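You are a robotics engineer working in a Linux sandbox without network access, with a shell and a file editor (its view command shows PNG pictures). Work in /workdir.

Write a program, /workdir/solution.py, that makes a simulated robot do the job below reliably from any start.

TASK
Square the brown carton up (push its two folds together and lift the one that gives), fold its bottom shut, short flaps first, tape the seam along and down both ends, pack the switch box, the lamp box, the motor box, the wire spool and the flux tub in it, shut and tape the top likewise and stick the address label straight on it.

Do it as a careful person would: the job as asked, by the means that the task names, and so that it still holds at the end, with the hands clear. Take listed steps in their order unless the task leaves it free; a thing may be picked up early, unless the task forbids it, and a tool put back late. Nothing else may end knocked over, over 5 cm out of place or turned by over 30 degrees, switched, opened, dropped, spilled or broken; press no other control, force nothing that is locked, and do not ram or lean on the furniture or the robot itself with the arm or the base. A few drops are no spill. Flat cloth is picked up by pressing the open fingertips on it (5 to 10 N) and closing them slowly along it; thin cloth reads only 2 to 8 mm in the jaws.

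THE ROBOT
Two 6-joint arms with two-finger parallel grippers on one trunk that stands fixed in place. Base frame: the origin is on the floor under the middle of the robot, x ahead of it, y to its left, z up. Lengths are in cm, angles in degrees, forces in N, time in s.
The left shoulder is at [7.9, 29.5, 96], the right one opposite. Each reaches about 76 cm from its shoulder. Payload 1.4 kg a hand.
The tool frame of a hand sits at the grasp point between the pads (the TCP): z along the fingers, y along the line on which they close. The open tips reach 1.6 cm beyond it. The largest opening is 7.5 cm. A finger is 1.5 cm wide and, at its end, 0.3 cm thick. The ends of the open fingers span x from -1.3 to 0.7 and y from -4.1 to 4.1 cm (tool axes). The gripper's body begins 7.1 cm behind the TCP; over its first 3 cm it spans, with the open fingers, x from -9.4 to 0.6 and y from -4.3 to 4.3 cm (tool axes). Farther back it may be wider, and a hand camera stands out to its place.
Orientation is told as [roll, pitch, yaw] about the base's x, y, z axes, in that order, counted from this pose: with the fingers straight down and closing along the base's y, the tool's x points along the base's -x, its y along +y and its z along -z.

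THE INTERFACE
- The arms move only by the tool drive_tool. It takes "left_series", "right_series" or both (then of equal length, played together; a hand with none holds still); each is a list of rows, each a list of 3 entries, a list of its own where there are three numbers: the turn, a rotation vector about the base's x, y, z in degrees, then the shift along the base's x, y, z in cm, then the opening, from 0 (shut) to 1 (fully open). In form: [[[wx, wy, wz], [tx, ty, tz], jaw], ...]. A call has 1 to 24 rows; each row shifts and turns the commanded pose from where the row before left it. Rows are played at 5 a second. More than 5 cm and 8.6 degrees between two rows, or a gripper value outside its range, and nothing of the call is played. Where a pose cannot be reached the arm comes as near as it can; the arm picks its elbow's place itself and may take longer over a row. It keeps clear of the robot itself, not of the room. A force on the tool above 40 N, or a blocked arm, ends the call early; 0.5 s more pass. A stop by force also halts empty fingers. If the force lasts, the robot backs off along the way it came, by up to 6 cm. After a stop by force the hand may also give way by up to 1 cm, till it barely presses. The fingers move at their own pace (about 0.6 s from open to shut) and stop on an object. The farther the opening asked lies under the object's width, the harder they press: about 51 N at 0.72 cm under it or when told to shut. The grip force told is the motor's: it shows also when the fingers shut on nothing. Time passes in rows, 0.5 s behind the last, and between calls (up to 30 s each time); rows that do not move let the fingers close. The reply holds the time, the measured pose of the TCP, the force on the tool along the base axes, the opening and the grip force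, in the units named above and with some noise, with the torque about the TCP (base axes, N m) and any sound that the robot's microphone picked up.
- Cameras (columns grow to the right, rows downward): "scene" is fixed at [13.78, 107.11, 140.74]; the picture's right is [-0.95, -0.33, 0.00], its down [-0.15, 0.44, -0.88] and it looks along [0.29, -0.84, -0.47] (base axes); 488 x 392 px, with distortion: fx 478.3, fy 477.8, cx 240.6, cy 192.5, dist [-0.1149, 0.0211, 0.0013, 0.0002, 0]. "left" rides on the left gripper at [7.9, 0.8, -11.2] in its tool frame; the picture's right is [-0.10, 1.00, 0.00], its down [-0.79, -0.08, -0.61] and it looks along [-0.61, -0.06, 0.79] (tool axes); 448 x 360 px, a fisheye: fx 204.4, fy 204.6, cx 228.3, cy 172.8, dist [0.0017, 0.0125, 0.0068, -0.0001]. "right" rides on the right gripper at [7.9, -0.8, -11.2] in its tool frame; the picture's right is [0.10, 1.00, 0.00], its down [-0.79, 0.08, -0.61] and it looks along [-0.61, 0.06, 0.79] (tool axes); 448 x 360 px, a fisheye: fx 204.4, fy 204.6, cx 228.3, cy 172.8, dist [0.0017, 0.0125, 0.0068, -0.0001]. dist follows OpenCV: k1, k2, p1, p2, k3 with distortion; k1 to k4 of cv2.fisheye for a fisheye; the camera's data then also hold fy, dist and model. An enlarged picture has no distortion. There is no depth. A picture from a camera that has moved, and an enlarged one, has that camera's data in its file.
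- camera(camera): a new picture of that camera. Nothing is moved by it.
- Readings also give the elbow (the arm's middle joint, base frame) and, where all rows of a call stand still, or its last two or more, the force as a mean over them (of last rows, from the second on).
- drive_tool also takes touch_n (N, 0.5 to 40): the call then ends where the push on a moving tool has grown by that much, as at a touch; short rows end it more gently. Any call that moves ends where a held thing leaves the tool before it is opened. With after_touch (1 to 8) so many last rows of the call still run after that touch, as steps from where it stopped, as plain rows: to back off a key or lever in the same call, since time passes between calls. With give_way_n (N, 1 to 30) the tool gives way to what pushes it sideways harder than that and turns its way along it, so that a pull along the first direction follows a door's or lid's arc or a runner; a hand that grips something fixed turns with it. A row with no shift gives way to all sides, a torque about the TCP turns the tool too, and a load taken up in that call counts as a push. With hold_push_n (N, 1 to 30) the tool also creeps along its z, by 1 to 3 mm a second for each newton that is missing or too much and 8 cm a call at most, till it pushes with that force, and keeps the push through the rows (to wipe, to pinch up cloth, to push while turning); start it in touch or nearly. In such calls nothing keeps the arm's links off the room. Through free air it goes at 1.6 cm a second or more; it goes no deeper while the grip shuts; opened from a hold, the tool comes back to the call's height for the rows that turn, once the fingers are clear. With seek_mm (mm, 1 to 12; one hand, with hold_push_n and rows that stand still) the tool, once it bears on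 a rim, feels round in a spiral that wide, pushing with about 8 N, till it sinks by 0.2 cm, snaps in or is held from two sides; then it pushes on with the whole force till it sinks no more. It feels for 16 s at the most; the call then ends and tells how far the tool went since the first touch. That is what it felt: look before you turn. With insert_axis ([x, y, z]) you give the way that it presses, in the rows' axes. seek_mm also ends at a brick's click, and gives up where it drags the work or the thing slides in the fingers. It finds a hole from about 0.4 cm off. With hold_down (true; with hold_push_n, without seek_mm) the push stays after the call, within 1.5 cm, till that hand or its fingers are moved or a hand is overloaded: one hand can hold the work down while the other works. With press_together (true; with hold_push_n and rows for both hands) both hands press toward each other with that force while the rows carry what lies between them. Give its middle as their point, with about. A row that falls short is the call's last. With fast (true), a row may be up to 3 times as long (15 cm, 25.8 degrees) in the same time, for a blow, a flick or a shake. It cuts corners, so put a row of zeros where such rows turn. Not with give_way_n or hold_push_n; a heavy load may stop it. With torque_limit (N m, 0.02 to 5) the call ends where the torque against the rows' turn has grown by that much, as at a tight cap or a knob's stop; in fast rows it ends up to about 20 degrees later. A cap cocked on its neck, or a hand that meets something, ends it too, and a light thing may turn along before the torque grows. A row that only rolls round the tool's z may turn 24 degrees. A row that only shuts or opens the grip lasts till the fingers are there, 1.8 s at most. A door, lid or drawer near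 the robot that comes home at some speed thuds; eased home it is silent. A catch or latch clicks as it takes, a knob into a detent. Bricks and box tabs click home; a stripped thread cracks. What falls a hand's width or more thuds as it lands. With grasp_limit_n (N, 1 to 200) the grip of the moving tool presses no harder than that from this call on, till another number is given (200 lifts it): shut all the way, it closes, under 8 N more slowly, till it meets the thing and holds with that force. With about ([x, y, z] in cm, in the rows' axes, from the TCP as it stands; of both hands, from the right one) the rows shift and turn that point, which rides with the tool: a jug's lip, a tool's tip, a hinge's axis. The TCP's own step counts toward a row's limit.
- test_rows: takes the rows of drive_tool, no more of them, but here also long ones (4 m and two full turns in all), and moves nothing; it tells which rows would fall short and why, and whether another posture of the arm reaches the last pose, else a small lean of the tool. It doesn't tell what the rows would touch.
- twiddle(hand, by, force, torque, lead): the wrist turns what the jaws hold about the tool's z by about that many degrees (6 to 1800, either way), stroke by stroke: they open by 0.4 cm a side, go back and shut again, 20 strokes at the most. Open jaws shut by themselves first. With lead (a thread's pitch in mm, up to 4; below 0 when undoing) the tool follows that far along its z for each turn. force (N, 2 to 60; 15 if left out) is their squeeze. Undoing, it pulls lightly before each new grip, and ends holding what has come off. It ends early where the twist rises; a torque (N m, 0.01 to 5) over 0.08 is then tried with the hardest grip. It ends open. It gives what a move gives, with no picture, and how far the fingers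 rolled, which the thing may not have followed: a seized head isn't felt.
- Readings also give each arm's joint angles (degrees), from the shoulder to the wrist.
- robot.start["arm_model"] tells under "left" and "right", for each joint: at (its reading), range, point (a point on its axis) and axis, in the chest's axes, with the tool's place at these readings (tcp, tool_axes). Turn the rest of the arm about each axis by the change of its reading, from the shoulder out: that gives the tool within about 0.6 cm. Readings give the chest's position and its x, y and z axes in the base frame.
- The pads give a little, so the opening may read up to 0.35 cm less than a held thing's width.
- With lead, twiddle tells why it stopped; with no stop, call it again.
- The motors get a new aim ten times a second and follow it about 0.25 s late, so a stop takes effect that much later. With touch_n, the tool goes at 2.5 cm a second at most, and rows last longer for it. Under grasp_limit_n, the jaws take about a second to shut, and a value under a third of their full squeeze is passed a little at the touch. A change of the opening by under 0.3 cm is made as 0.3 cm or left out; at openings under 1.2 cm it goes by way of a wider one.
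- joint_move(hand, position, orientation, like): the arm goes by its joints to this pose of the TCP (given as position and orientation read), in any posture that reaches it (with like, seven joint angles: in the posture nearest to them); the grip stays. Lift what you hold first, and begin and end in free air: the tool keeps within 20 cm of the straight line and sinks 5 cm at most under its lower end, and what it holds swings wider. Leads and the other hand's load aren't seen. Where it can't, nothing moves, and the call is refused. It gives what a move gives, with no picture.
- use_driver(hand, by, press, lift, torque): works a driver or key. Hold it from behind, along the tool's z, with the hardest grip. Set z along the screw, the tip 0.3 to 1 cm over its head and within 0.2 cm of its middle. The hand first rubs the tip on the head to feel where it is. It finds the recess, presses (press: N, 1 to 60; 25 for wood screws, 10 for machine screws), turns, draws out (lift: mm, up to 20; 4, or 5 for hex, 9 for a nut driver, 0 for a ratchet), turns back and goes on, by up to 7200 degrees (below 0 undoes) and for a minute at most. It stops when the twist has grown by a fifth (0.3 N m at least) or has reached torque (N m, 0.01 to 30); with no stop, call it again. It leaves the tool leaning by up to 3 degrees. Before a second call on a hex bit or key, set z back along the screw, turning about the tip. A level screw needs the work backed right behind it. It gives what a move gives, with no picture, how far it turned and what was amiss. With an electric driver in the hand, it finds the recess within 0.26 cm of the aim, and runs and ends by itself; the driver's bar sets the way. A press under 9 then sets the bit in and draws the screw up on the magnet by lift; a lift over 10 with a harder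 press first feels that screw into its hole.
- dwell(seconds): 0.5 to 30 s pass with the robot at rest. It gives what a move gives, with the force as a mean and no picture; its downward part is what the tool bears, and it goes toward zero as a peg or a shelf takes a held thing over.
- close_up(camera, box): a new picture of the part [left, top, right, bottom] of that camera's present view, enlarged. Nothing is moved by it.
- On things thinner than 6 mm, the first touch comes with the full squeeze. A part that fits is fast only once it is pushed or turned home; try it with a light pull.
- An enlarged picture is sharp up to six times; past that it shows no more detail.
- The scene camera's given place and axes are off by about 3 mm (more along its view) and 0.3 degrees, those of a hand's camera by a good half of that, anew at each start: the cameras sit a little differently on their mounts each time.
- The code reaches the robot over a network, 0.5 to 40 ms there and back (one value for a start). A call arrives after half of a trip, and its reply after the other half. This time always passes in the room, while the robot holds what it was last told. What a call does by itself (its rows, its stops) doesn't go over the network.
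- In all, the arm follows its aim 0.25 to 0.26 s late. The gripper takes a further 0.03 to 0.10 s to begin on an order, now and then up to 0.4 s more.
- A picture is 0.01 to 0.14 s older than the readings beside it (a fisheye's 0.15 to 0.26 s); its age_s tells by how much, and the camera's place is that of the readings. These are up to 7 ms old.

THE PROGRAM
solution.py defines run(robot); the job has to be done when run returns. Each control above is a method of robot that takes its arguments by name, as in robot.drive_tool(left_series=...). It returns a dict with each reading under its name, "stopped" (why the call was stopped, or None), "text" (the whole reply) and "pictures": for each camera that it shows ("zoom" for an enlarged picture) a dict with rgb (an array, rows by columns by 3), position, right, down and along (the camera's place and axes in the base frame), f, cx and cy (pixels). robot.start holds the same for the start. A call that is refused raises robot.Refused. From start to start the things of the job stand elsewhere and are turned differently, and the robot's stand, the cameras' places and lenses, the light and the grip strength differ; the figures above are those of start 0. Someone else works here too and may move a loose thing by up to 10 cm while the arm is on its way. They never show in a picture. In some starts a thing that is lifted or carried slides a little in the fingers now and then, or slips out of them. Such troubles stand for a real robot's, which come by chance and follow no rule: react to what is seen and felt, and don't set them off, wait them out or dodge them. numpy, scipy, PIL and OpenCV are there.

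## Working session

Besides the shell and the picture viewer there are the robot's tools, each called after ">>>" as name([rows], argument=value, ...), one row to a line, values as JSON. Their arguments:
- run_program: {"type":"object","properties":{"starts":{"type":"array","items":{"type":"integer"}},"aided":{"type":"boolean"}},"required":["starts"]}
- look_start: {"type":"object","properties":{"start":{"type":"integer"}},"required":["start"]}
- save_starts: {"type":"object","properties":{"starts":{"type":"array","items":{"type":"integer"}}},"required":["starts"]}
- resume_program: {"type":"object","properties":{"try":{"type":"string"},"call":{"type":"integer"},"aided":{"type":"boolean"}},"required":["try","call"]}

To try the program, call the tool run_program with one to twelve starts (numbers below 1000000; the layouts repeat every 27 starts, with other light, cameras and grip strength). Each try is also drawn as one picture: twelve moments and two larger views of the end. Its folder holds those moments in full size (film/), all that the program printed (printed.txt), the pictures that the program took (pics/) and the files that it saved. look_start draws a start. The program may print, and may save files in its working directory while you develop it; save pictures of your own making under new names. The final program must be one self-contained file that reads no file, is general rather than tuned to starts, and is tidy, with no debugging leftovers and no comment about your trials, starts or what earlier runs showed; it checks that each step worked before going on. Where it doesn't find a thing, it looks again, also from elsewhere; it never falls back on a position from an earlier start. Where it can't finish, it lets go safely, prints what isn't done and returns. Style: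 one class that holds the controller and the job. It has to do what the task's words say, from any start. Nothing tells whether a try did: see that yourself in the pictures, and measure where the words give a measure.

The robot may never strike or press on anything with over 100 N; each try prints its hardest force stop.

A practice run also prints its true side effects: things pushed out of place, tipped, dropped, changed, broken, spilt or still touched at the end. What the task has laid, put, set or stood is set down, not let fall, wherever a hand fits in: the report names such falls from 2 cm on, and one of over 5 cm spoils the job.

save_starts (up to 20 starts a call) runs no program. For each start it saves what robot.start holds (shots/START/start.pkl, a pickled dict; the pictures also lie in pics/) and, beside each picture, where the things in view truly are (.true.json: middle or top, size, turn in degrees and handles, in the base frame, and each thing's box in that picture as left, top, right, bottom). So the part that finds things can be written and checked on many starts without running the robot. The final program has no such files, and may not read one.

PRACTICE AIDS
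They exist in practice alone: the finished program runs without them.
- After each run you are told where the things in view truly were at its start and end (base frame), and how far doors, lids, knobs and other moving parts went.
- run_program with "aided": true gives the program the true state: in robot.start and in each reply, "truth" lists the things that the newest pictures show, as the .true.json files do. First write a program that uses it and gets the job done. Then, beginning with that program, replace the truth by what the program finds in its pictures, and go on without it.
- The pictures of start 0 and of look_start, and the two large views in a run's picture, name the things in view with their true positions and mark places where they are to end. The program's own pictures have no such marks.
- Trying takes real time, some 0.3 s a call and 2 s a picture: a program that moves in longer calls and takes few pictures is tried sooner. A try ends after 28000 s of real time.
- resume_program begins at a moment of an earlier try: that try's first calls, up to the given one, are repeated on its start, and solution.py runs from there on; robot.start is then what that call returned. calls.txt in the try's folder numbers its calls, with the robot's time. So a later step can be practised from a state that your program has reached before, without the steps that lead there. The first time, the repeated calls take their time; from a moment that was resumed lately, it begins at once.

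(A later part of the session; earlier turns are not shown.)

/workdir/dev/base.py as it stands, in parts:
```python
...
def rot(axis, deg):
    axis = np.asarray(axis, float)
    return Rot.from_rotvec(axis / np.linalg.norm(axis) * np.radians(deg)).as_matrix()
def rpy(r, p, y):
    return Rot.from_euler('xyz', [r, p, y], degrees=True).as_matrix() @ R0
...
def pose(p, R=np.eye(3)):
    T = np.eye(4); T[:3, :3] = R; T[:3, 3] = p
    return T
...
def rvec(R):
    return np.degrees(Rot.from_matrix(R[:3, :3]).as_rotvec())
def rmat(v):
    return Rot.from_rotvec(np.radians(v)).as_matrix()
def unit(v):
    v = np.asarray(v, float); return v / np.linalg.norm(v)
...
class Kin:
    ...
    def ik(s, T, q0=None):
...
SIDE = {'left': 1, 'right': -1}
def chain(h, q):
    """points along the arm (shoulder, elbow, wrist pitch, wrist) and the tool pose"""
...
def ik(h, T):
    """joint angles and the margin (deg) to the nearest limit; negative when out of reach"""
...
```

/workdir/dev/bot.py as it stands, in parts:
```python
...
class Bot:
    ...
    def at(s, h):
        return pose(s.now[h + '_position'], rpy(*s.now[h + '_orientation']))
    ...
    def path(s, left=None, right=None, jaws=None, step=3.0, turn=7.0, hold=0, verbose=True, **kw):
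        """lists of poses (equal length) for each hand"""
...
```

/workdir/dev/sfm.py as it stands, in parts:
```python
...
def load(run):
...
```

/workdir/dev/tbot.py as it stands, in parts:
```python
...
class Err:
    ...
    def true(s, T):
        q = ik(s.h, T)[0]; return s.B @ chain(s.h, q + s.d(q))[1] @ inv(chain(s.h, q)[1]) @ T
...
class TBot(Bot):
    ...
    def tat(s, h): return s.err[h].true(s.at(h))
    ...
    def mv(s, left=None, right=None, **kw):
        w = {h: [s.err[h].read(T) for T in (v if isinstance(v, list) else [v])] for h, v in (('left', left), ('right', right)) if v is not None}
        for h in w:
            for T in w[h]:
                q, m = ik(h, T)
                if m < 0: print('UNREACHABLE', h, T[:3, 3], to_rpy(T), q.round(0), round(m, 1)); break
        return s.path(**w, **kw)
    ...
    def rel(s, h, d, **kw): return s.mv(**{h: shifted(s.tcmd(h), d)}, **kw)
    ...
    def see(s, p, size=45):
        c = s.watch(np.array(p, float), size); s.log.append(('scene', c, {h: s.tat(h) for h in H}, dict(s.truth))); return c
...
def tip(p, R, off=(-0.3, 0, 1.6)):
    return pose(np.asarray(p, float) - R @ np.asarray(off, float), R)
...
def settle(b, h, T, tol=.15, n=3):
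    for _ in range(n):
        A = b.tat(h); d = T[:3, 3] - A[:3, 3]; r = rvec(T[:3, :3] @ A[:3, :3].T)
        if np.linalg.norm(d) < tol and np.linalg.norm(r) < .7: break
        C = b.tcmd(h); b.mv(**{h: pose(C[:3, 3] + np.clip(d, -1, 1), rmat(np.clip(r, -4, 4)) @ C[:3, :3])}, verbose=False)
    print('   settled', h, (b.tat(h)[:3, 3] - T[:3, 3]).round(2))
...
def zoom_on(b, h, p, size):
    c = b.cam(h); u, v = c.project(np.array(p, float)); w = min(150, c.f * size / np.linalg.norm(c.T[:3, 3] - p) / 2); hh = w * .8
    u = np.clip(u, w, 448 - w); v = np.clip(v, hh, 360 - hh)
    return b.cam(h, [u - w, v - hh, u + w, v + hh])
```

```bash
cd /workdir; cat solution.py; cat dev/sfm.py; cat t2.py; cat shots/1/*.true.json | head -150
```

```text
import sys; sys.path.insert(0,'/workdir/dev')
from tbot import *
def run(robot):
    st=int(os.getcwd().split('start')[-1]); b=TBot(robot,st)
    if st==1:
        RL=rpy(0,-10,0); RR=rpy(15,-25,20)
        b.sw(left=tip([52,21,82],RL),right=tip([52,0,82],RR),jaws={'left':0,'right':0},verbose=False)
        b.mv(left=tip([52,21,73.5],RL),right=tip([52,0,73.5],RR),step=1.5)
        b.mv(left=tip([39,23,73.5],RL),right=tip([39,2,73.5],RR),step=1); b.carton()
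        b.mv(left=tip([39,23,80],RL),right=tip([39,2,80],RR),verbose=False); b.see([42,8,76],50); b.carton()
        p,yaw=b.T('brown carton'); x=p[0]; y=p[1]
        RL=rpy(-15,-10,0); RR=rpy(30,-15,10)
        b.mv(left=tip([x,y+11.5,80],RL),right=tip([x,y-27,80],RR),verbose=False)
        b.mv(left=tip([x,y+11.5,73.5],RL),right=tip([x,y-27,73.5],RR),step=1)
        b.mv(left=tip([x,y+10,73.5],RL),right=tip([x,y-24,73.8],RR),step=.5); b.carton(); b.cam('right')
        for th in (6,12,20,30,45,60,90,120):
            t=np.radians(th); RL=rpy(-15-max(0,th-45)*.45,-10,0); RR=rpy(30+th*.1,-15-th*.15,10); r=13.3
            b.mv(left=tip([x,y+10,73.7],RL),right=tip([x,y-10.5-r*np.cos(t),74.+r*np.sin(t)],RR),step=.7); b.carton()
            if th in (20,60,120): b.see([x,8,80],50)
        b.rel('right',[0,-6,6],step=1); b.carton(); b.rel('right',[0,-12,0],verbose=False);b.carton()
        b.take(robot.dwell(seconds=5)); b.see([x,8,80],50);b.carton()
    else:
        G=gun_pose(b); g=grasp_in_gun(80,-7.5); T=G@g
        b.sw(right=shifted(T,[0,0,10]),jaws={'right':.7},verbose=False); b.mv(right=T,step=1.5); settle(b,'right',T)
        b.grip('right',0); b.rel('right',[0,0,8],step=1,hold=2); b.cam('right'); print(b.truth['blue tape gun'],b.now['right_mean force'],b.now['right_wrist_torque'])
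        G2=pose([40,-30,76.9],rot(Z,-75)); T=G2@g
        b.mv(right=shifted(T,[0,0,8]),verbose=False); b.mv(right=T,step=1); b.grip('right',.7); b.rel('right',[0,0,10],verbose=False); b.cam('right'); print(b.truth['blue tape gun'])
        G=gun_pose(b); g=grasp_in_gun(75,-6,flip=True); T=G@g
        b.sw(right=shifted(T,[0,0,10]),verbose=False); b.mv(right=T,step=1.5); settle(b,'right',T); g=inv(G)@b.tat('right')
        b.grip('right',0); b.rel('right',[0,0,12],step=1,hold=2); b.cam('right'); print(b.truth['blue tape gun'])
        u=rot(Z,150)@X; p0=np.array([56,-2,76.5])
        b.sw(left=look_pose('left',np.array([52,32,88.]),[48,3,77]),verbose=False)
        b.sw(right=gun_at(p0+Z*10,u,Z,35)@g); b.mv(right=gun_at(p0+Z*2,u,Z,35)@g,step=1.5); zoom_on(b,'left',p0+Z*8,35)
        print(b.truth['blue tape gun'], (b.tat('right')@inv(g))[:3,3])
        b.mv(right=gun_at(p0-Z*1.5,u,Z,35)@g,step=.5); b.see(p0+Z*5,30)
        b.mv(right=gun_at(p0-Z*1.5+u*12,u,Z,35)@g,step=.6); b.carton(); zoom_on(b,'left',p0+u*8+Z*3,25)
        b.mv(right=gun_at(p0+Z*3+u*16,u,Z,35)@g,step=.6); b.carton(); zoom_on(b,'left',p0+u*10+Z*3,25)
    b.save()
import sys; sys.path.insert(0,'/workdir/dev')
from bot import *
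from scipy.optimize import least_squares
from scipy import sparse
def feats(c,mask):
    res=0.14;x0,x1,y0,y1=22,90,-60,62
    xs=np.arange(x1,x0,-res);ys=np.arange(y1,y0,-res)
    P=np.stack(np.broadcast_arrays(xs[:,None],ys[None,:],75.0),-1)
    uv=c.project(P).astype(np.float32)
    g=np.log(cv2.cvtColor(c.rgb,cv2.COLOR_RGB2GRAY).astype(np.float32)+8)
    o=cv2.remap(g,uv[...,0],uv[...,1],cv2.INTER_CUBIC,borderMode=cv2.BORDER_REPLICATE)
    m=cv2.remap(mask,uv[...,0],uv[...,1],cv2.INTER_NEAREST)
    m[np.linalg.norm(P-c.T[:3,3],axis=-1)>(60 if c.model=='fisheye' else 999)]=0
    hp=o-cv2.GaussianBlur(o,(0,0),12)
    im=np.clip(128+200*np.sign(hp)*np.abs(hp)**0.7,0,255).astype(np.uint8)
    sift=cv2.SIFT_create(1500,contrastThreshold=0.015,edgeThreshold=8)
    k=sift.detect(im,cv2.erode(m,np.ones((9,9),np.uint8)))
    seen={}
    for p in k:
        p.angle=0
        if p.size<25: seen[(round(p.pt[0]),round(p.pt[1]))]=p
    k,d=sift.compute(im,list(seen.values()))
    if not k: return np.zeros((0,3)),np.zeros((0,3)),np.zeros((0,128),np.float32)
    pt=np.array([p.pt for p in k]); W=np.c_[x1-pt[:,1]*res,y1-pt[:,0]*res,np.full(len(pt),75.0)]
    b=app(inv(c.T),W); b/=np.linalg.norm(b,axis=1,keepdims=True)
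    d=np.sqrt(d/d.sum(1,keepdims=True))
    return b,W,d
def load(run):
    log,sc,truth=pickle.load(open(run+'/cal.pkl','rb'))
    masks={}
    for h in H:
        st=np.array([cv2.cvtColor(l[4]['rgb'],cv2.COLOR_RGB2GRAY) for l in log if l[0]==h])
        m=(np.percentile(st,80,axis=0)>95).astype(np.uint8)*255
        masks[h]=cv2.erode(m,np.ones((7,7),np.uint8))
    cams=[Cam(l[4]) for l in log]+[Cam(sc)]
    F=[feats(c,masks[l[0]]) for c,l in zip(cams,log)]+[feats(cams[-1],np.full((392,488),255,np.uint8))]
    M=[]
    for i in range(len(F)):
        for j in range(i):
            if len(F[i][0])<5 or len(F[j][0])<5: continue
            D=2-2*F[i][2]@F[j][2].T
            D[np.linalg.norm(F[i][1][:,None]-F[j][1][None],axis=-1)>12]=2
            a=D.argmin(1); s=np.sort(D,1)
            ok=(s[:,0]<0.6*s[:,1])&(s[:,0]<0.2)&(D.argmin(0)[a]==np.arange(len(a)))
            M+=[(i,k,j,a[k]) for k in np.nonzero(ok)[0]]
    return log,cams,F,np.array(M),truth,masks
if __name__=='__main__':
    for run in sys.argv[1:]:
        r=load(run); print([len(f[0]) for f in r[2]],len(r[3])); pickle.dump(r[2:],open(run+'/feat.pkl','wb'))
import sys; sys.path.insert(0,'/workdir/dev')
from sfm import *
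def blob(c,p,z,rad,lo,hi):
    res=.08;o=c.ortho(p[0]-rad,p[0]+rad,p[1]-rad,p[1]+rad,z,res)
    g=o.min(2); 
    if (o.max(2)<12).mean()>.02: return None
    m=(g>.72*np.percentile(g,97)).astype(np.uint8)
    cs,_=cv2.findContours(m,cv2.RETR_EXTERNAL,cv2.CHAIN_APPROX_NONE)
    for k in cs:
        (u,v),(w,h),a=cv2.minAreaRect(k)
        if lo<w*h*res*res<hi: return np.array([rad-v*res,rad-u*res,w*res,h*res])
for run in ['runs/007_start1','runs/007_start12']:
    log,sc,truth=pickle.load(open(run+'/cal.pkl','rb')); F,M,_,masks=pickle.load(open(run+'/feat.pkl','rb'))
    cams=[Cam(l[4]) for l in log]+[Cam(sc)]
    bi=np.array([F[i][0][k] for i,k,j,l in M]); bj=np.array([F[j][0][l] for i,k,j,l in M])
    def geo(Ts,sel):
        Ts=np.array(Ts); I,J=M[sel,0],M[sel,2]
        return np.einsum('nij,nj->ni',Ts[I,:3,:3],bi[sel]),np.einsum('nij,nj->ni',Ts[J,:3,:3],bj[sel]),Ts[I,:3,3],Ts[J,:3,3]
    def epi(Ts,sel=slice(None)):
        a,b,p,q=geo(Ts,sel); t=q-p
        na=np.cross(t,b); nb=np.cross(t,a)
        return np.degrees((a*na).sum(1)/np.sqrt((na**2).sum(1)+(nb**2).sum(1)))
    mount=[inv(l[2])@c.T for l,c in zip(log,cams)]
    Q=[ik(l[0],l[2])[0] for l in log]; TQ=[torques(l[0],q) for l,q in zip(log,Q)]
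    DIR=[np.sign(Q[i]-Q[i-1]) if i%26 else np.zeros(6) for i in range(len(Q))]
    def model(x):
        Ts=[]
        for i,(l,m) in enumerate(zip(log,mount)):
            k=0 if l[0]=='left' else 6
            o=x[k:k+6]+x[12:18]*TQ[i]+x[18:24]*np.tanh(TQ[i]/.05)+x[24:30]*DIR[i]
            e=x[30+k:36+k]; g=x[48+k:54+k]; B=pose([6,30*SIDE[l[0]],90])
            Ts.append(B@pose(g[:3],rmat(g[3:]))@inv(B)@chain(l[0],Q[i]+o)[1]@m@pose(e[:3],rmat(e[3:])))
        return Ts+[cams[-1].T@pose(x[42:45],rmat(x[45:48]))]
    x=np.r_[pickle.load(open(run+'/T1.pkl','rb'))[0][:48],np.zeros(12)]
    sel=np.abs(epi(model(x)))<1
    def rob(e,s): return np.sign(e)*np.sqrt(np.log1p((e/s)**2))
    w=np.r_[[.5]*12,[1]*6,[3]*12,[6]*12,[5]*6,[2,2,2,2,2,100]*2]

    def tri(Ts,sel=slice(None)):
        a,b,p,q=geo(Ts,sel); n=np.cross(a,b); s=(np.cross(q-p,b)*n).sum(1)/(n*n).sum(1)
        return p+a*s[:,None],np.linalg.norm(n,axis=1)
    Ts=model(x); obs=[]
    for name,z,rad,lo,hi in (('address label',81.5,9,44,58),('wire spool',77.2,5.5,17,25)):
        p=np.array(truth[name]['centre']); p[2]=z
        for i,l in enumerate(log):
            c=Cam(l[4],Ts[i])
            if np.linalg.norm(c.T[:3,3]-p)<48:
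                r=blob(c,p,z,rad,lo,hi)
                if r is not None and np.abs(r[:2]).max()<2.5: obs.append((i,unit(app(inv(c.T),p+[r[0],r[1],0])),p))
    print([o[0] for o in obs])
    def anch(Ts): return np.degrees(np.concatenate([unit(app(inv(Ts[i]),p))-b for i,b,p in obs]))
    P,par=tri(model(x)); good=(np.abs(epi(model(x)))<.3)&(par>.3)
    tb=good&(np.abs(P[:,2]-74)<.8)&(P[:,0]>31)&(P[:,0]<34.5+4*(run[-2:]=='t1'))&(P[:,1]<28)|good&(np.abs(P[:,2]-74)<.8)&(P[:,0]>31)&(P[:,0]<50)&(P[:,1]<-28)
    w[48:]=[.5,.5,.5,1,1,100]*2
    def f(x):
        Ts=model(x); return np.r_[.2*rob(epi(Ts,sel),.15),.3*rob(tri(Ts,tb)[0][:,2]-74,.15),anch(Ts)*4,x*w]
    x=least_squares(f,x,max_nfev=25).x
    print(x.reshape(-1,6),np.percentile(np.abs(epi(model(x))),[25,50,75]),anch(model(x)))
    pickle.dump((x,model(x)),open(run+'/T2.pkl','wb'))cat: 'shots/1/*.true.json': No such file or directory
```

>>> look_start(start=1)

```text
time_s: 0.0
left_position: [25.05, 30.44, 101.29]
left_orientation: [0.2, 0.2, -0.2]
left_contact_force: [-0.2, 0.0, 0.4]
left_wrist_torque: [-0.02, 0.03, 0.0]
left_width: 7.49
left_gripper_force: 0.0
left_joint angles: [-0.9, -7.7, 0.0, 104.3, 83.5, 90.2, -1.1]
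left_elbow: [4.5, 29.99, 122.2]
right_position: [27.12, 0.56, 95.6]
right_orientation: [-0.5, 0.4, 0.1]
right_contact_force: [0.2, 0.1, 0.8]
right_wrist_torque: [0.0, -0.01, 0.02]
right_width: 7.49
right_gripper_force: 0.1
right_joint angles: [50.1, 29.2, 0.0, 73.3, 78.2, 90.0, 50.0]
right_elbow: [15.51, -18.62, 118.98]
chest position: [0.0, 0.0, 96.02]
chest axes: [[1.0, 0.0, 0.0], [0.0, 1.0, 0.0], [0.0, 0.0, 1.0]]
pictures: runs/011_start1/pics/000_scene.png, runs/011_start1/pics/000_right.png, runs/011_start1/pics/000_left.png
```

View /workdir/runs/011_start1/pics/000_scene.png

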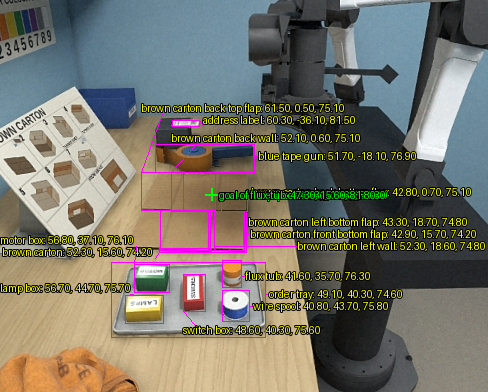

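```bash
cd /workdir; cat runs/009_start1/printed.txt | cut -c1-220 | tail -60; cat runs/010_start1/printed.txt | cut -c1-220; ls runs/010_start1 runs/010_start1/pics shots/1; cat mont.py
```

```text
variant 1
#1 t3  l [49.4 29.  86.4] [-25. -10.   0.] e [-0.1 -0.2  0.1] [-0.  0.  0.] F [ 4.9  0.9 -0.2] w 0.0 
#1 t3  r [ 47.6 -12.9  87.5] [ 35. -15.  10.] e [0.  0.1 0.3] [-0. -0. -0.] F [2.  0.3 1.4] w 0.0 
#2 t4  l [49.5 28.2 77.7] [-25. -10.   0.] e [0.1 0.  0.3] [-0. -0.  0.] F [1.2 0.8 0.8] w 0.0 
#2 t4  r [ 47.7 -12.8  77.8] [ 35. -15.  10.] e [0.1 0.2 0.7] [ 0. -0. -0.] F [-0.4  1.6  2.1] w 0.0 
#3 t5  l [49.5 28.2 77.6] [-25. -10.   0.] e [0. 0. 0.] [0. 0. 0.] F [ 4.6  0.7 -0.8] w 0.0 stopped in row 2 (left hand): the force on the tool changed by as much as was asked; the commanded pose now lies on the row's li
#4 t7  r [ 47.6 -12.8  77.9] [ 36. -15.  10.] e [0. 0. 0.] [0. 0. 0.] F [-0.1  0.5  0.1] w 0.0 stopped in row 3 (right hand): the force on the tool changed by as much as was asked; the commanded pose now lies on the row'
#6 t8  l [49.6 26.9 75.7] [-25. -10.   0.] e [ 0.1 -0.1  0.2] [-0. -0.  0.] F [1.  0.9 1. ] w 0.0 
#6 t8  r [ 47.9 -10.8  77. ] [ 37. -16.  10.] e [0.3 0.4 1.6] [ 2. -1.  0.] F [-2.6 -1.5  5.4] w 0.0 
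   carton [52.3, 15.6, 74.2] -91.0 0 bbf=0 bw=178 fbf=0 lbf=0 ltf=0 lw=2
#7 t10  l [49.6 26.9 75.6] [-25. -10.   0.] e [ 0.1 -0.1  0.2] [-0. -0.  0.] F [-2.   0.3  0.7] w 0.0 
#7 t10  r [ 47.8 -10.7  77. ] [ 36. -16.  10.] e [-0.2 -0.2 -0.4] [ 0.  0. -0.] F [-5.6 -0.5  0.4] w 0.0 
   carton [52.3, 15.6, 74.2] -91.0 0 bbf=0 bw=178 fbf=0 lbf=0 ltf=0 lw=2
#8 t11  l [49.6 26.9 75.6] [-25. -10.   0.] e [ 0.1 -0.1  0.2] [-0. -0.  0.] F [-0.7  0.1  0.7] w 0.0 
#8 t11  r [ 48.3 -10.5  78.6] [ 36. -17.  10.] e [ 0.  -0.3 -0.5] [-0.  0. -0.] F [ 7.5  1.2 -2.1] w 0.0 
   carton [52.3, 15.6, 74.2] -91.0 0 bbf=0 bw=178 fbf=0 lbf=0 ltf=0 lw=2
#10 t12  l [49.6 26.9 75.6] [-25. -10.   0.] e [ 0.1 -0.1  0.2] [-0. -0.  0.] F [-1.1 -1.   0.5] w 0.0 
#10 t12  r [48.8 -9.7 80.8] [ 37. -19.  10.] e [ 0.  -0.2 -0.5] [-1. -0. -0.] F [ 0.6 -1.1 -0.5] w 0.0 
   carton [52.3, 15.6, 74.2] -91.0 0 bbf=0 bw=178 fbf=0 lbf=0 ltf=0 lw=2
#11 t14  l [49.5 26.9 75.6] [-25. -10.   0.] e [ 0.1 -0.1  0.2] [-0. -0.  0.] F [0.  0.4 0.5] w 0.0 
#11 t14  r [49.4 -7.7 83.8] [ 39. -21.  10.] e [-0.  -0.2 -0.6] [-0.  0. -0.] F [-0.2 -0.3 -1.4] w 0.0 
   carton [52.3, 15.6, 74.2] -91.0 0 bbf=0 bw=178 fbf=0 lbf=0 ltf=0 lw=2
#12 t16  l [49.5 26.9 75.6] [-25. -10.   0.] e [ 0.1 -0.1  0.1] [-0. -0.  0.] F [-1.3  0.9  0.7] w 0.0 
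#12 t16  r [49.6 -3.9 87. ] [ 41. -24.  10.] e [ 0.1 -0.2 -0.5] [-0.  0. -0.] F [ 7.3  1.3 -0.8] w 0.0 
   carton [52.3, 15.6, 74.2] -91.0 0 bbf=0 bw=178 fbf=0 ftf=0 lbf=0 ltf=0 lw=2
#14 t19  l [49.5 27.5 75.2] [-42. -10.  -0.] e [-0.   0.1  0. ] [ 1. -0.  0.] F [-2.7 -1.   1.7] w 0.0 
#14 t19  r [49.5  3.3 89.4] [ 44. -29.  10.] e [ 0.1 -0.3  0.1] [-0. -0. -0.] F [-4.4 -1.4  0. ] w 0.0 
   carton [52.3, 15.5, 74.2] -90.0 0 bbf=0 bw=178 fbf=0 ftf=0 lbf=0 ltf=0 lw=2
#15 t21  l [49.6 27.2 76.6] [-62.  -9.   0.] e [ 0.1 -0.5  1.8] [-1.  1.  0.] F [-6.2 -2.7  4.8] w 0.0 
#15 t21  r [49.4 10.7 87.2] [ 47. -33.  10.] e [ 0.  -0.2 -0. ] [-0.  0.  0.] F [-2.2 -0.9  0.9] w 0.0 
   carton [52.2, 15.5, 74.2] -90.0 0 bbf=0 bw=178 fbf=0 ftf=0 lbf=0 ltf=0 lw=2
#17 t24  r [49.4  4.9 92.7] [ 46. -33.  10.] e [ 0.1  0.  -0.5] [-1.  0. -0.] F [-6.1 -2.8 -1.1] w 0.0 
   carton [52.2, 15.5, 74.2] -90.0 0 bbf=0 bw=178 fbf=0 ftf=0 lbf=0 ltf=0 lw=2
#18 t25  r [49.5 -7.3 93. ] [ 46. -33.  10.] e [ 0.1 -0.2 -0.2] [-1. -0. -0.] F [ 0.8  0.1 -1.6] w 0.0 
   carton [52.2, 15.5, 74.2] -90.0 0 bw=178 fbf=0 ftf=0 lbf=0 ltf=0 lw=2
   carton [52.2, 15.5, 74.2] -90.0 0 bw=178 fbf=0 ftf=0 lbf=0 ltf=0 lw=2
#2 t5  l [51.6 21.  76.3] [  0. -11.  -0.] e [ 0.2 -0.   1.2] [-0. -1. -0.] F [-0.1  1.1  4.4] w 0.0 
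#2 t5  r [51.4 -0.4 76.8] [ 16. -25.  20.] e [0.1 0.3 2. ] [ 1. -0.  0.] F [-5.2 -2.6  8.4] w 0.0 
#3 t8  l [41.8 22.7 76.4] [ -1. -17.   1.] e [ 3.4 -0.3  1.3] [-1. -7.  0.] F [ 4.6 -0.2  4.1] w 0.0 
#3 t8  r [41.1  2.1 76.9] [ 16. -32.  18.] e [2.8 0.8 2.1] [ 3. -6. -1.] F [ 3.9 -0.1  1.9] w 0.0 
   carton [44.1, 17.4, 74.2] -88.0 0 bbf=0 btf=0 bw=178 fbf=0 ftf=0 lbf=0 ltf=0 lw=2
   carton [43.7, 17.3, 74.2] -88.0 0 bbf=0 btf=0 bw=178 fbf=0 ftf=0 lbf=0 ltf=0 lw=2
#7 t13  l [43.3 29.3 75.4] [-15. -10.   0.] e [0.2 0.1 0.5] [ 0. -0.  0.] F [-1.9  0.1  5.6] w 0.0 
#7 t13  r [ 43.3 -10.6  75.5] [ 30. -15.  10.] e [0.1 0.  0.8] [-0. -0.  0.] F [-2.5 -1.7  5.8] w 0.0 
#8 t15  l [43.3 29.  75.5] [-13. -10.   0.] e [0.1 1.3 0.5] [ 2. -0.  1.] F [0.  3.2 3.7] w 0.0 
#8 t15  r [43.6 -8.2 75.5] [ 30. -15.  10.] e [ 0.4 -0.6  0.5] [-0. -0. -0.] F [-1.6 -1.9  2.9] w 0.0 
   carton [43.7, 18.1, 74.2] -88.0 0 bbf=0 bw=178 fbf=0 lbf=0 ltf=0 lw=2
#10 t16  l [43.3 29.  75.5] [-13. -10.   0.] e [0.1 1.3 0.3] [ 2. -0.  1.] F [0.3 3.6 2.4] w 0.0 
#10 t16  r [43.2 -8.1 76.1] [ 30. -15.  10.] e [ 0.  -0.8 -0.6] [-1.  0. -1.] F [ 0.5 -1.1 -1. ] w 0.0 
   carton [43.7, 18.2, 74.2] -89.0 0 bw=178 lbf=0 ltf=0 lw=2 rbf=0 rw=2
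#11 t17  l [43.3 29.  75.5] [-13. -10.   0.] e [0.1 1.3 0.3] [ 2. -0.  1.] F [0.8 3.  3.4] w 0.0 
#11 t17  r [43.1 -8.  77.2] [ 29. -16.  10.] e [-0.1 -0.9 -0.8] [-2.  1. -1.] F [ 2.4 -1.5  0.1] w 0.0 
   carton [43.6, 18.2, 74.6] -89.0 2 bw=178 lbf=0 ltf=0 lw=2 rbf=0 rw=2
#12 t18  l [43.3 29.  75.5] [-13. -10.   0.] e [0.1 1.3 0.3] [ 2. -0.  1.] F [0.4 3.  3.1] w 0.0 
#12 t18  r [43.1 -7.9 78.9] [ 30. -17.  10.] e [-0.  -1.2 -0.8] [-2.  1. -1.] F [ 1.6 -2.7 -1.3] w 0.0 
   carton [43.6, 18.2, 75.0] -89.0 5 bbf=0 bw=178 lbf=0 ltf=0 lw=2 rbf=0 rw=2
#14 t20  l [43.3 29.  75.5] [-13. -10.   0.] e [0.1 1.3 0.3] [ 2. -0.  1.] F [-0.1  3.4  2.4] w 0.0 
#14 t20  r [43.3 -7.6 80.8] [ 29. -18.   9.] e [ 0.1 -1.9 -1. ] [-4.  1. -2.] F [ 3.  -3.8 -0.7] w 0.0 
   carton [43.7, 18.3, 75.6] -89.0 8 bw=178 fbf=0 lbf=0 ltf=0 lw=2 rbf=0 rw=2
#15 t21  l [43.3 29.  75.5] [-13. -10.   0.] e [0.1 1.3 0.3] [ 2. -0.  1.] F [0.4 3.9 4. ] w 0.0 
#15 t21  r [43.6 -7.1 82.9] [ 28. -20.   9.] e [ 0.5 -3.4 -1.6] [-6.  1. -4.] F [-0.6 -7.9 -0.1] w 0.0 
   carton [43.8, 18.4, 76.2] -88.0 11 bw=178 fbf=0 lbf=0 ltf=0 lw=2 rbf=0 rw=2
#16 t23  l [43.4 30.2 75.5] [-17. -10.   1.] e [0.3 2.3 0.3] [ 4. -0.  2.] F [-2.7  5.1  3.1] w 0.0 
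#16 t23  r [44.  -5.4 84.6] [ 27. -22.   8.] e [ 0.9 -4.5 -1.9] [-8.  1. -5.] F [ -4.9 -14.1   2.1] w 0.0 
   carton [44.1, 19.6, 76.7] -87.0 14 bbf=0 bw=178 lbf=0 ltf=0 lw=2 rbf=0 rw=2
#18 t25  l [43.5 31.8 75.5] [-27.  -9.   1.] e [0.4 3.5 0.5] [8. 1. 2.] F [-2.8  6.4  8.8] w 0.0 
#18 t25  r [47.2 -2.6 86.5] [ 23. -30.   6.] e [ 4.2 -8.2 -1.8] [-14.  -3. -12.] F [ -0.8 -19.7   4.2] w 0.0 
   carton [45.2, 21.3, 77.6] -81.0 18 bbf=0 bw=178 lbf=0 ltf=0 lw=2 rbf=0 rw=2
#19 t28  l [44.2 34.1 75.7] [-37. -10.   1.] e [1.  5.6 1. ] [12. -0.  3.] F [-6.  10.6 15.5] w 0.0 
#19 t28  r [48.4 -1.1 81.4] [ 15. -31.   7.] e [  5.4 -13.4  -4.9] [-23.  -1. -17.] F [  0.3 -25.6   2.9] w 0.0 
   carton [46.0, 23.2, 76.4] -80.0 9 bbf=0 bw=178 lbf=0 ltf=1 lw=2 rbf=0 rw=2
#21 t30  r [43.9  5.6 93.2] [ 40. -35.   9.] e [ 0.9 -0.7  0.9] [-1. -2. -2.] F [-1.8  0.1  1.9] w 0.0 
   carton [44.8, 20.8, 82.5] -86.0 49 bbf=0 btf=0 bw=178 lbf=0 ltf=1 lw=2 rbf=-0 rw=2
   carton [44.3, 17.7, 78.5] -88.0 24 bbf=0 bw=178 fbf=0 lbf=0 ltf=1 lw=2 rbf=-0 rw=2
   carton [44.0, 16.6, 74.2] -90.0 0 bw=178 fbf=0 ftf=-0 lbf=0 ltf=0 lw=2 rw=2
runs/010_start1:
calls.txt
film
film.png
log.pkl
pics
printed.txt
solution.py

runs/010_start1/pics:
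000_left.json
000_left.png
000_right.json
000_right.png
000_scene.json
000_scene.png
006_zoom.json
006_zoom.png
011_right.json
011_right.png
016_zoom.json
016_zoom.png
021_zoom.json
021_zoom.png
025_zoom.json
025_zoom.png
030_zoom.json
030_zoom.png

shots/1:
pics
start.pkl
import sys,glob
from PIL import Image, ImageDraw
def mont(fs,cols=3,out='/workdir/m.png',scale=1.0,label=True):
    ims=[Image.open(f).convert('RGB') for f in fs]
    if scale!=1: ims=[i.resize((int(i.size[0]*scale),int(i.size[1]*scale)),Image.LANCZOS) for i in ims]
    W=max(i.size[0] for i in ims);H=max(i.size[1] for i in ims)
    cols=min(cols,len(ims))
    m=Image.new('RGB',(W*cols,H*((len(ims)+cols-1)//cols)))
    for k,im in enumerate(ims):
        if label: ImageDraw.Draw(im).text((2,2),fs[k].split('/')[-1][:-4],fill=(255,255,0))
        m.paste(im,((k%cols)*W,(k//cols)*H))
    m.save(out)
if __name__=='__main__':
    cols=int(sys.argv[1]); sc=float(sys.argv[2])
    mont(sys.argv[3:],cols,scale=sc)
```

```bash
cd /workdir; ls shots/1/pics; python3 -c "
import json,glob
for f in glob.glob('shots/1/pics/*scene.true.json'):
    for t in json.load(open(f)): print(t)
"
```

```text
000_left.json
000_left.png
000_left.true.json
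000_right.json
000_right.png
000_right.true.json
000_scene.json
000_scene.png
000_scene.true.json
time_s
things
```

```bash
cd /workdir; python3 mont.py 3 1 runs/010_start1/pics/011_right.png runs/010_start1/pics/016_zoom.png runs/010_start1/pics/021_zoom.png; ls runs/004_start1/pics runs/006_start1/pics runs/008_start1/pics runs/005_start2/pics | grep png | tr '\n' ' '
```

```text
000_left.png 000_right.png 000_scene.png 001_zoom.png 002_zoom.png 003_zoom.png 000_left.png 000_right.png 000_scene.png 001_zoom.png 002_zoom.png 003_zoom.png 004_zoom.png 005_zoom.png 000_left.png 000_right.png 000_scene.png 005_right.png 007_right.png 009_right.png 010_zoom.png 011_zoom.png 000_left.png 000_right.png 000_scene.png 002_zoom.png 005_zoom.png 009_zoom.png 013_zoom.png 017_zoom.png 021_zoom.png 022_left.png 
```

View /workdir/m.png

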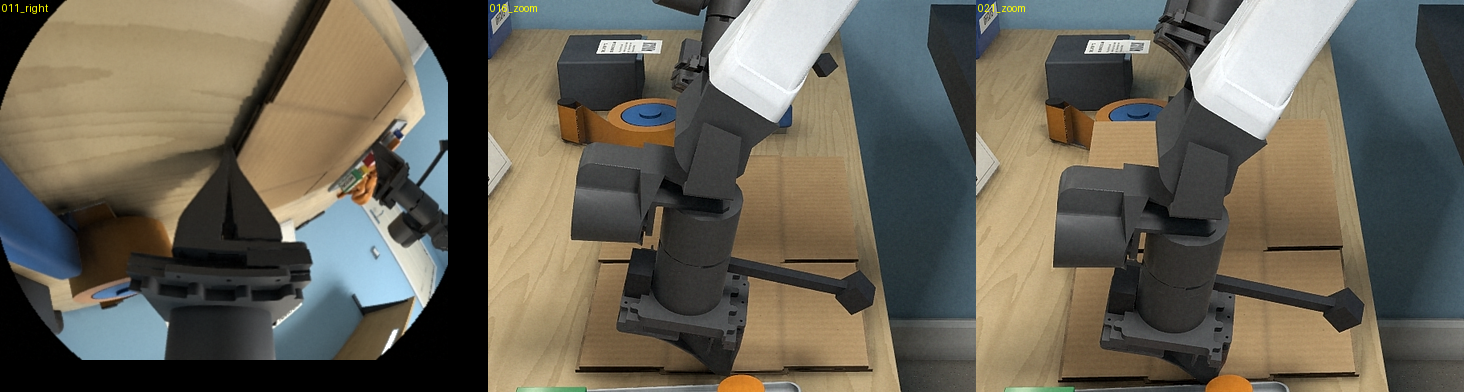

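```bash
cd /workdir; python3 -c "
import json,glob
for f in glob.glob('shots/1/pics/*scene.true.json'):
    for t in json.load(open(f))['things']: print(t)
"; python3 mont.py 3 1 runs/006_start1/pics/0{05,07,09}_right.png runs/006_start1/pics/01{0,1}_zoom.png runs/004_start1/pics/001_zoom.png
```

```text
{'name': 'brown carton', 'centre': [52.3, 15.6, 74.2], 'size': [21.0, 11.1, 0.4], 'yaw': -91.0, 'tilt': 0, 'foot_top_z': [74.0, 74.3], 'box': [159, 248, 211, 252]}
{'name': 'switch box', 'centre': [48.6, 40.3, 75.6], 'size': [7.0, 3.6, 2.4], 'yaw': -82.0, 'tilt': 0, 'foot_top_z': [74.4, 76.8], 'box': [183, 274, 205, 311]}
{'name': 'brown carton inside', 'top': [47.3, 15.6, 81.8], 'size': [19.8, 13.8], 'yaw': -91.0}
{'name': 'lamp box', 'centre': [56.7, 44.7, 75.7], 'size': [6.0, 3.8, 2.6], 'yaw': 7.0, 'tilt': 0, 'foot_top_z': [74.4, 77.0], 'box': [125, 295, 163, 323]}
{'name': 'motor box', 'centre': [56.8, 37.1, 76.1], 'size': [5.6, 4.0, 3.4], 'yaw': 2.0, 'tilt': 0, 'foot_top_z': [74.4, 77.8], 'box': [134, 264, 169, 292]}
{'name': 'wire spool', 'centre': [40.8, 43.7, 75.8], 'size': [4.6, 4.4, 2.8], 'yaw': 95.0, 'tilt': 0, 'foot_top_z': [74.4, 77.2], 'box': [222, 290, 249, 321]}
{'name': 'flux tub', 'centre': [41.6, 35.7, 76.3], 'size': [3.8, 3.8, 3.8], 'yaw': -85.0, 'tilt': 0, 'foot_top_z': [74.4, 78.2], 'box': [222, 260, 241, 287]}
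{'name': 'address label', 'centre': [60.3, -36.1, 81.5], 'size': [5.6, 9.0, 0.0], 'yaw': -87.0, 'tilt': 0, 'foot_top_z': [81.4, 81.6], 'box': [172, 120, 199, 126]}
{'name': 'brown carton back bottom flap', 'centre': [42.8, 0.7, 75.1], 'handles': [[39.7, -2.7, 75.1]], 'moves': 'turns', 'axis': [-0.01, -1.0, 0.0], 'pivot': [46.6, 0.6, 75.1], 'now': 0.0, 'shut_open': [90.0, 0.0], 'box': [215, 173, 247, 211]}
{'name': 'brown carton front bottom flap', 'centre': [42.9, 15.7, 74.2], 'handles': [[40.0, 19.1, 74.2]], 'moves': 'turns', 'axis': [0.01, 1.0, 0.0], 'pivot': [46.7, 15.6, 74.2], 'now': 0.0, 'shut_open': [90.0, 0.0], 'box': [210, 211, 246, 252]}
{'name': 'brown carton left bottom flap', 'centre': [43.3, 18.7, 74.8], 'handles': [[40.3, 16.3, 74.9]], 'moves': 'turns', 'axis': [-0.01, -1.0, 0.03], 'pivot': [47.1, 18.6, 74.8], 'now': 0.0, 'shut_open': [90.0, 0.0], 'box': [208, 211, 244, 250]}
{'name': 'brown carton back wall', 'centre': [52.1, 0.6, 75.1], 'moves': 'turns', 'axis': [-1.0, 0.01, 0.0], 'pivot': [52.0, -9.9, 74.9], 'now': 178.0, 'shut_open': [90.0, 0.0], 'box': [171, 172, 221, 211]}
{'name': 'brown carton left wall', 'centre': [52.3, 18.6, 74.8], 'moves': 'turns', 'axis': [-1.0, 0.01, 0.0], 'pivot': [52.2, 11.1, 74.9], 'now': 2.0, 'shut_open': [90.0, 0.0], 'box': [160, 210, 214, 250]}
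{'name': 'order tray', 'centre': [49.1, 40.3, 74.6], 'size': [17.0, 26.0, 1.2], 'yaw': -85.0, 'tilt': 0, 'foot_top_z': [74.0, 75.2], 'box': [111, 262, 265, 337]}
{'name': 'blue tape gun', 'centre': [51.7, -18.1, 76.9], 'size': [30.7, 12.5, 5.8], 'yaw': 11.0, 'tilt': 0, 'foot_top_z': [74.0, 79.8], 'handles': [[42.9, -21.7, 76.9]], 'box': [155, 144, 254, 172]}
{'name': 'brown carton back top flap', 'centre': [61.5, 0.5, 75.1], 'handles': [[64.5, 0.5, 75.1]], 'moves': 'turns', 'axis': [0.01, 1.0, 0.0], 'pivot': [57.7, 0.5, 75.1], 'now': 0.0, 'shut_open': [90.0, 0.0], 'box': [141, 172, 183, 210]}
```

View /workdir/m.png

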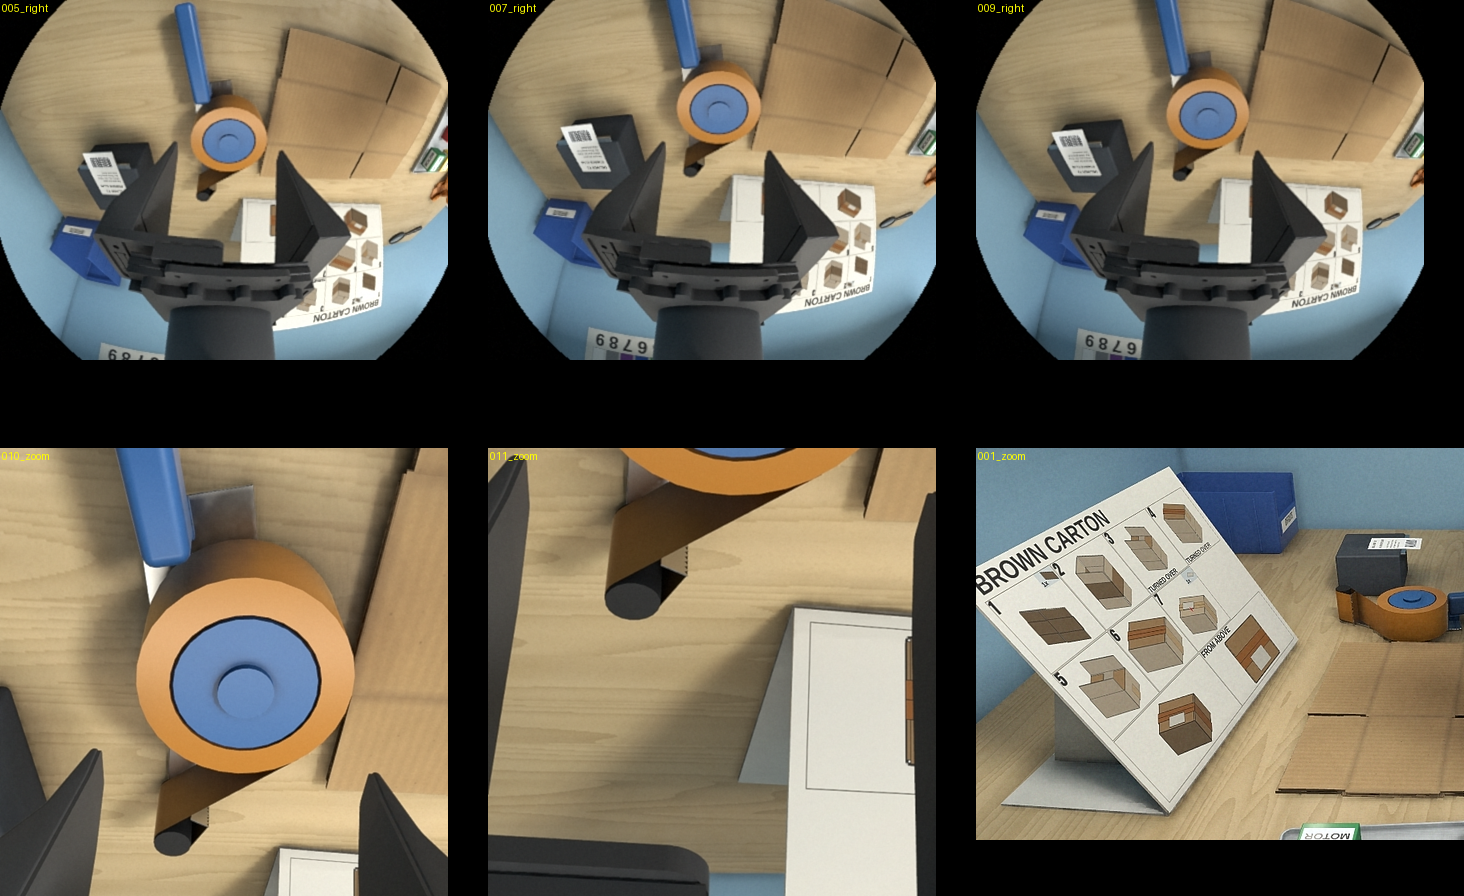

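```bash
cd /workdir; cat >> dev/base.py <<'E'
def jac(h, q):
    """rows: joints; columns: TCP shift (cm/rad) and turn"""
    P, T = chain(h, q); sg = SIDE[h]; n = rot(Z, -sg * q[0]) @ Y
    axes = [-sg * Z, n, n, n, -sg * np.cross(n, unit(P[3] - P[2])), -sg * T[:3, 2]]
    pts = [np.array([6, 30 * sg, 96.0]), P[0], P[1], P[2], P[3], P[3]]
    return np.array([np.r_[np.cross(a, T[:3, 3] - p), a] for a, p in zip(axes, pts)])
E
cat > t.py <<'E'
import sys,re; sys.path.insert(0,'dev')
from base import *
from scipy.optimize import least_squares
q=np.array([20,30,80,40,70,20.]);
for h in SIDE:
  J=jac(h,q)
  for i in range(6):
    d=np.zeros(6);d[i]=1e-3;A=chain(h,q)[1];B=chain(h,q+d)[1]
    print(np.abs(np.r_[(B[:3,3]-A[:3,3])/np.radians(1e-3),rvec(B[:3,:3]@A[:3,:3].T)/1e-3]-J[i]).max().round(3),end=' ')
D=[]
for f in ['runs/010_start1','runs/009_start1','runs/010_start12','runs/008_start1']:
  for l in open(f+'/printed.txt'):
    m=re.findall(r'\[([^\]]*)\]',l)
    if l[0]=='#' and len(m)==5 and 'stopped' not in l:
        h='left' if ' l ' in l else 'right'; p,r,e,er,F=[np.array(x.split(),float) for x in m]
        A=pose(p,rpy(*r)); C=pose(p-e,rmat(-er)@A[:3,:3]); qa=ik(h,A)[0];qc=ik(h,C)[0]
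        if np.linalg.norm(e)>1.5: D.append((h,qa,np.radians(qa-qc),F))
print(len(D))
def f(K): return np.concatenate([np.linalg.solve(jac(h,q),100*K*d)[:3]-F for h,q,d,F in D])
K=np.array([80,80,80,10,10,10.]); print(f(K).std()); r=least_squares(f,K); print(r.x,r.fun.std())
E
python3 t.py
```

```text
0.0 0.0 0.0 0.0 0.0 0.0 0.0 0.0 0.0 0.0 0.0 0.0 17
4.178282863153559
[ 75.66  75.36  39.74   0.18  -3.82 -19.74] 2.75246316656914
```

```bash
cd /workdir; cat >> dev/tbot.py <<'E'
KQ = np.array([80, 80, 80, 10, 10, 10.])
def loaded(h, T, f, at=None):
    """command that holds the tool at T while it exerts f (N) at the point at"""
    q = ik(h, T)[0]; f = np.asarray(f, float); w = np.r_[f, np.zeros(3) if at is None else np.cross(at - T[:3, 3], f)]
    return chain(h, q + np.degrees(jac(h, q) @ w / 100 / KQ))[1]
def rec(b):
    if not hasattr(b, 'data'): b.data = []
    for h in H: b.data.append((h, b.at(h), b.cmd[h], b.F(h), np.array(b.now[h + '_wrist_torque'])))
    pickle.dump(b.data, open('data.pkl', 'wb'))
def walls(b):
    t = {t['name']: t for t in b.now.get('truth', [])}; c = t.get('brown carton', {})
    print('   carton', c.get('centre'), c.get('yaw'), c.get('tilt'), ' '.join('%s=%.1f' % (''.join(w[0] for w in k.split()[2:]), v['now']) for k, v in sorted(t.items()) if 'now' in v))
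E
cat > solution.py <<'E'
import sys; sys.path.insert(0,'/workdir/dev')
from tbot import *
def run(robot):
    b=TBot(robot,1); b.see([42,8,76],50); walls(b)
    p,yaw=b.T('brown carton'); x=p[0]; y=p[1]
    RL=rpy(-30,-5,0); RR=rpy(45,-15,10)
    oL=(-.15,-.3,1.85); oR=(-.15,.3,1.85)
    b.mv(left=tip([x,y+11.5,80],RL,oL),right=tip([x,y-27,80],RR,oR),verbose=False)
    b.mv(left=tip([x,y+11.5,73.3],RL,oL),right=tip([x,y-27,73.3],RR,oR),step=.7,hold=2); rec(b)
    zl=app(b.tat('left'),oL)[2]; zr=app(b.tat('right'),oR)[2]; print('touch',zl,zr)
    zr+=.5
    T=tip([x,y-26,zr],RR,oR); b.mv(left=tip([x,y+10.6,zl-.3],RL,oL),right=T,step=.5); settle(b,'right',T,tol=.07,n=5)
    b.rel('right',[0,1.5,0],step=.3); print(app(b.tat('right'),oR)); zoom_on(b,'right',app(b.tat('right'),oR),8); walls(b)
    PL=app(b.tat('left'),oL); PR=app(b.tat('right'),oR)
    def push(F,th):
        t=np.radians(th); C=PR+[0,15*(1-np.cos(t)),15*np.sin(t)]; u=unit(PL-C)
        b.mv(left=loaded('left',tip(PL,RL,oL),-u*F-Z*2,PL),right=loaded('right',tip(C,RR,oR),u*F,C),step=.7,hold=1); rec(b); walls(b)
    for F in (5,10,15,20,25): push(F,0)
    zoom_on(b,'right',app(b.tat('right'),oR),8);zoom_on(b,'left',app(b.tat('left'),oL),8)
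    for th in (4,8,12,18,25,35): push(25,th)
    zoom_on(b,'right',app(b.tat('right'),oR),8);zoom_on(b,'left',app(b.tat('left'),oL),8);b.see([42,8,76],50)
E
cat runs/010_start1/calls.txt | head -8 | cut -c1-150
```

```text
1 3.4 s drive_tool
2 5.1 s drive_tool
3 8.4 s drive_tool
4 9.6 s drive_tool
5 9.6 s close_up
6 11.2 s drive_tool
7 13.1 s drive_tool
8 14.9 s drive_tool
```

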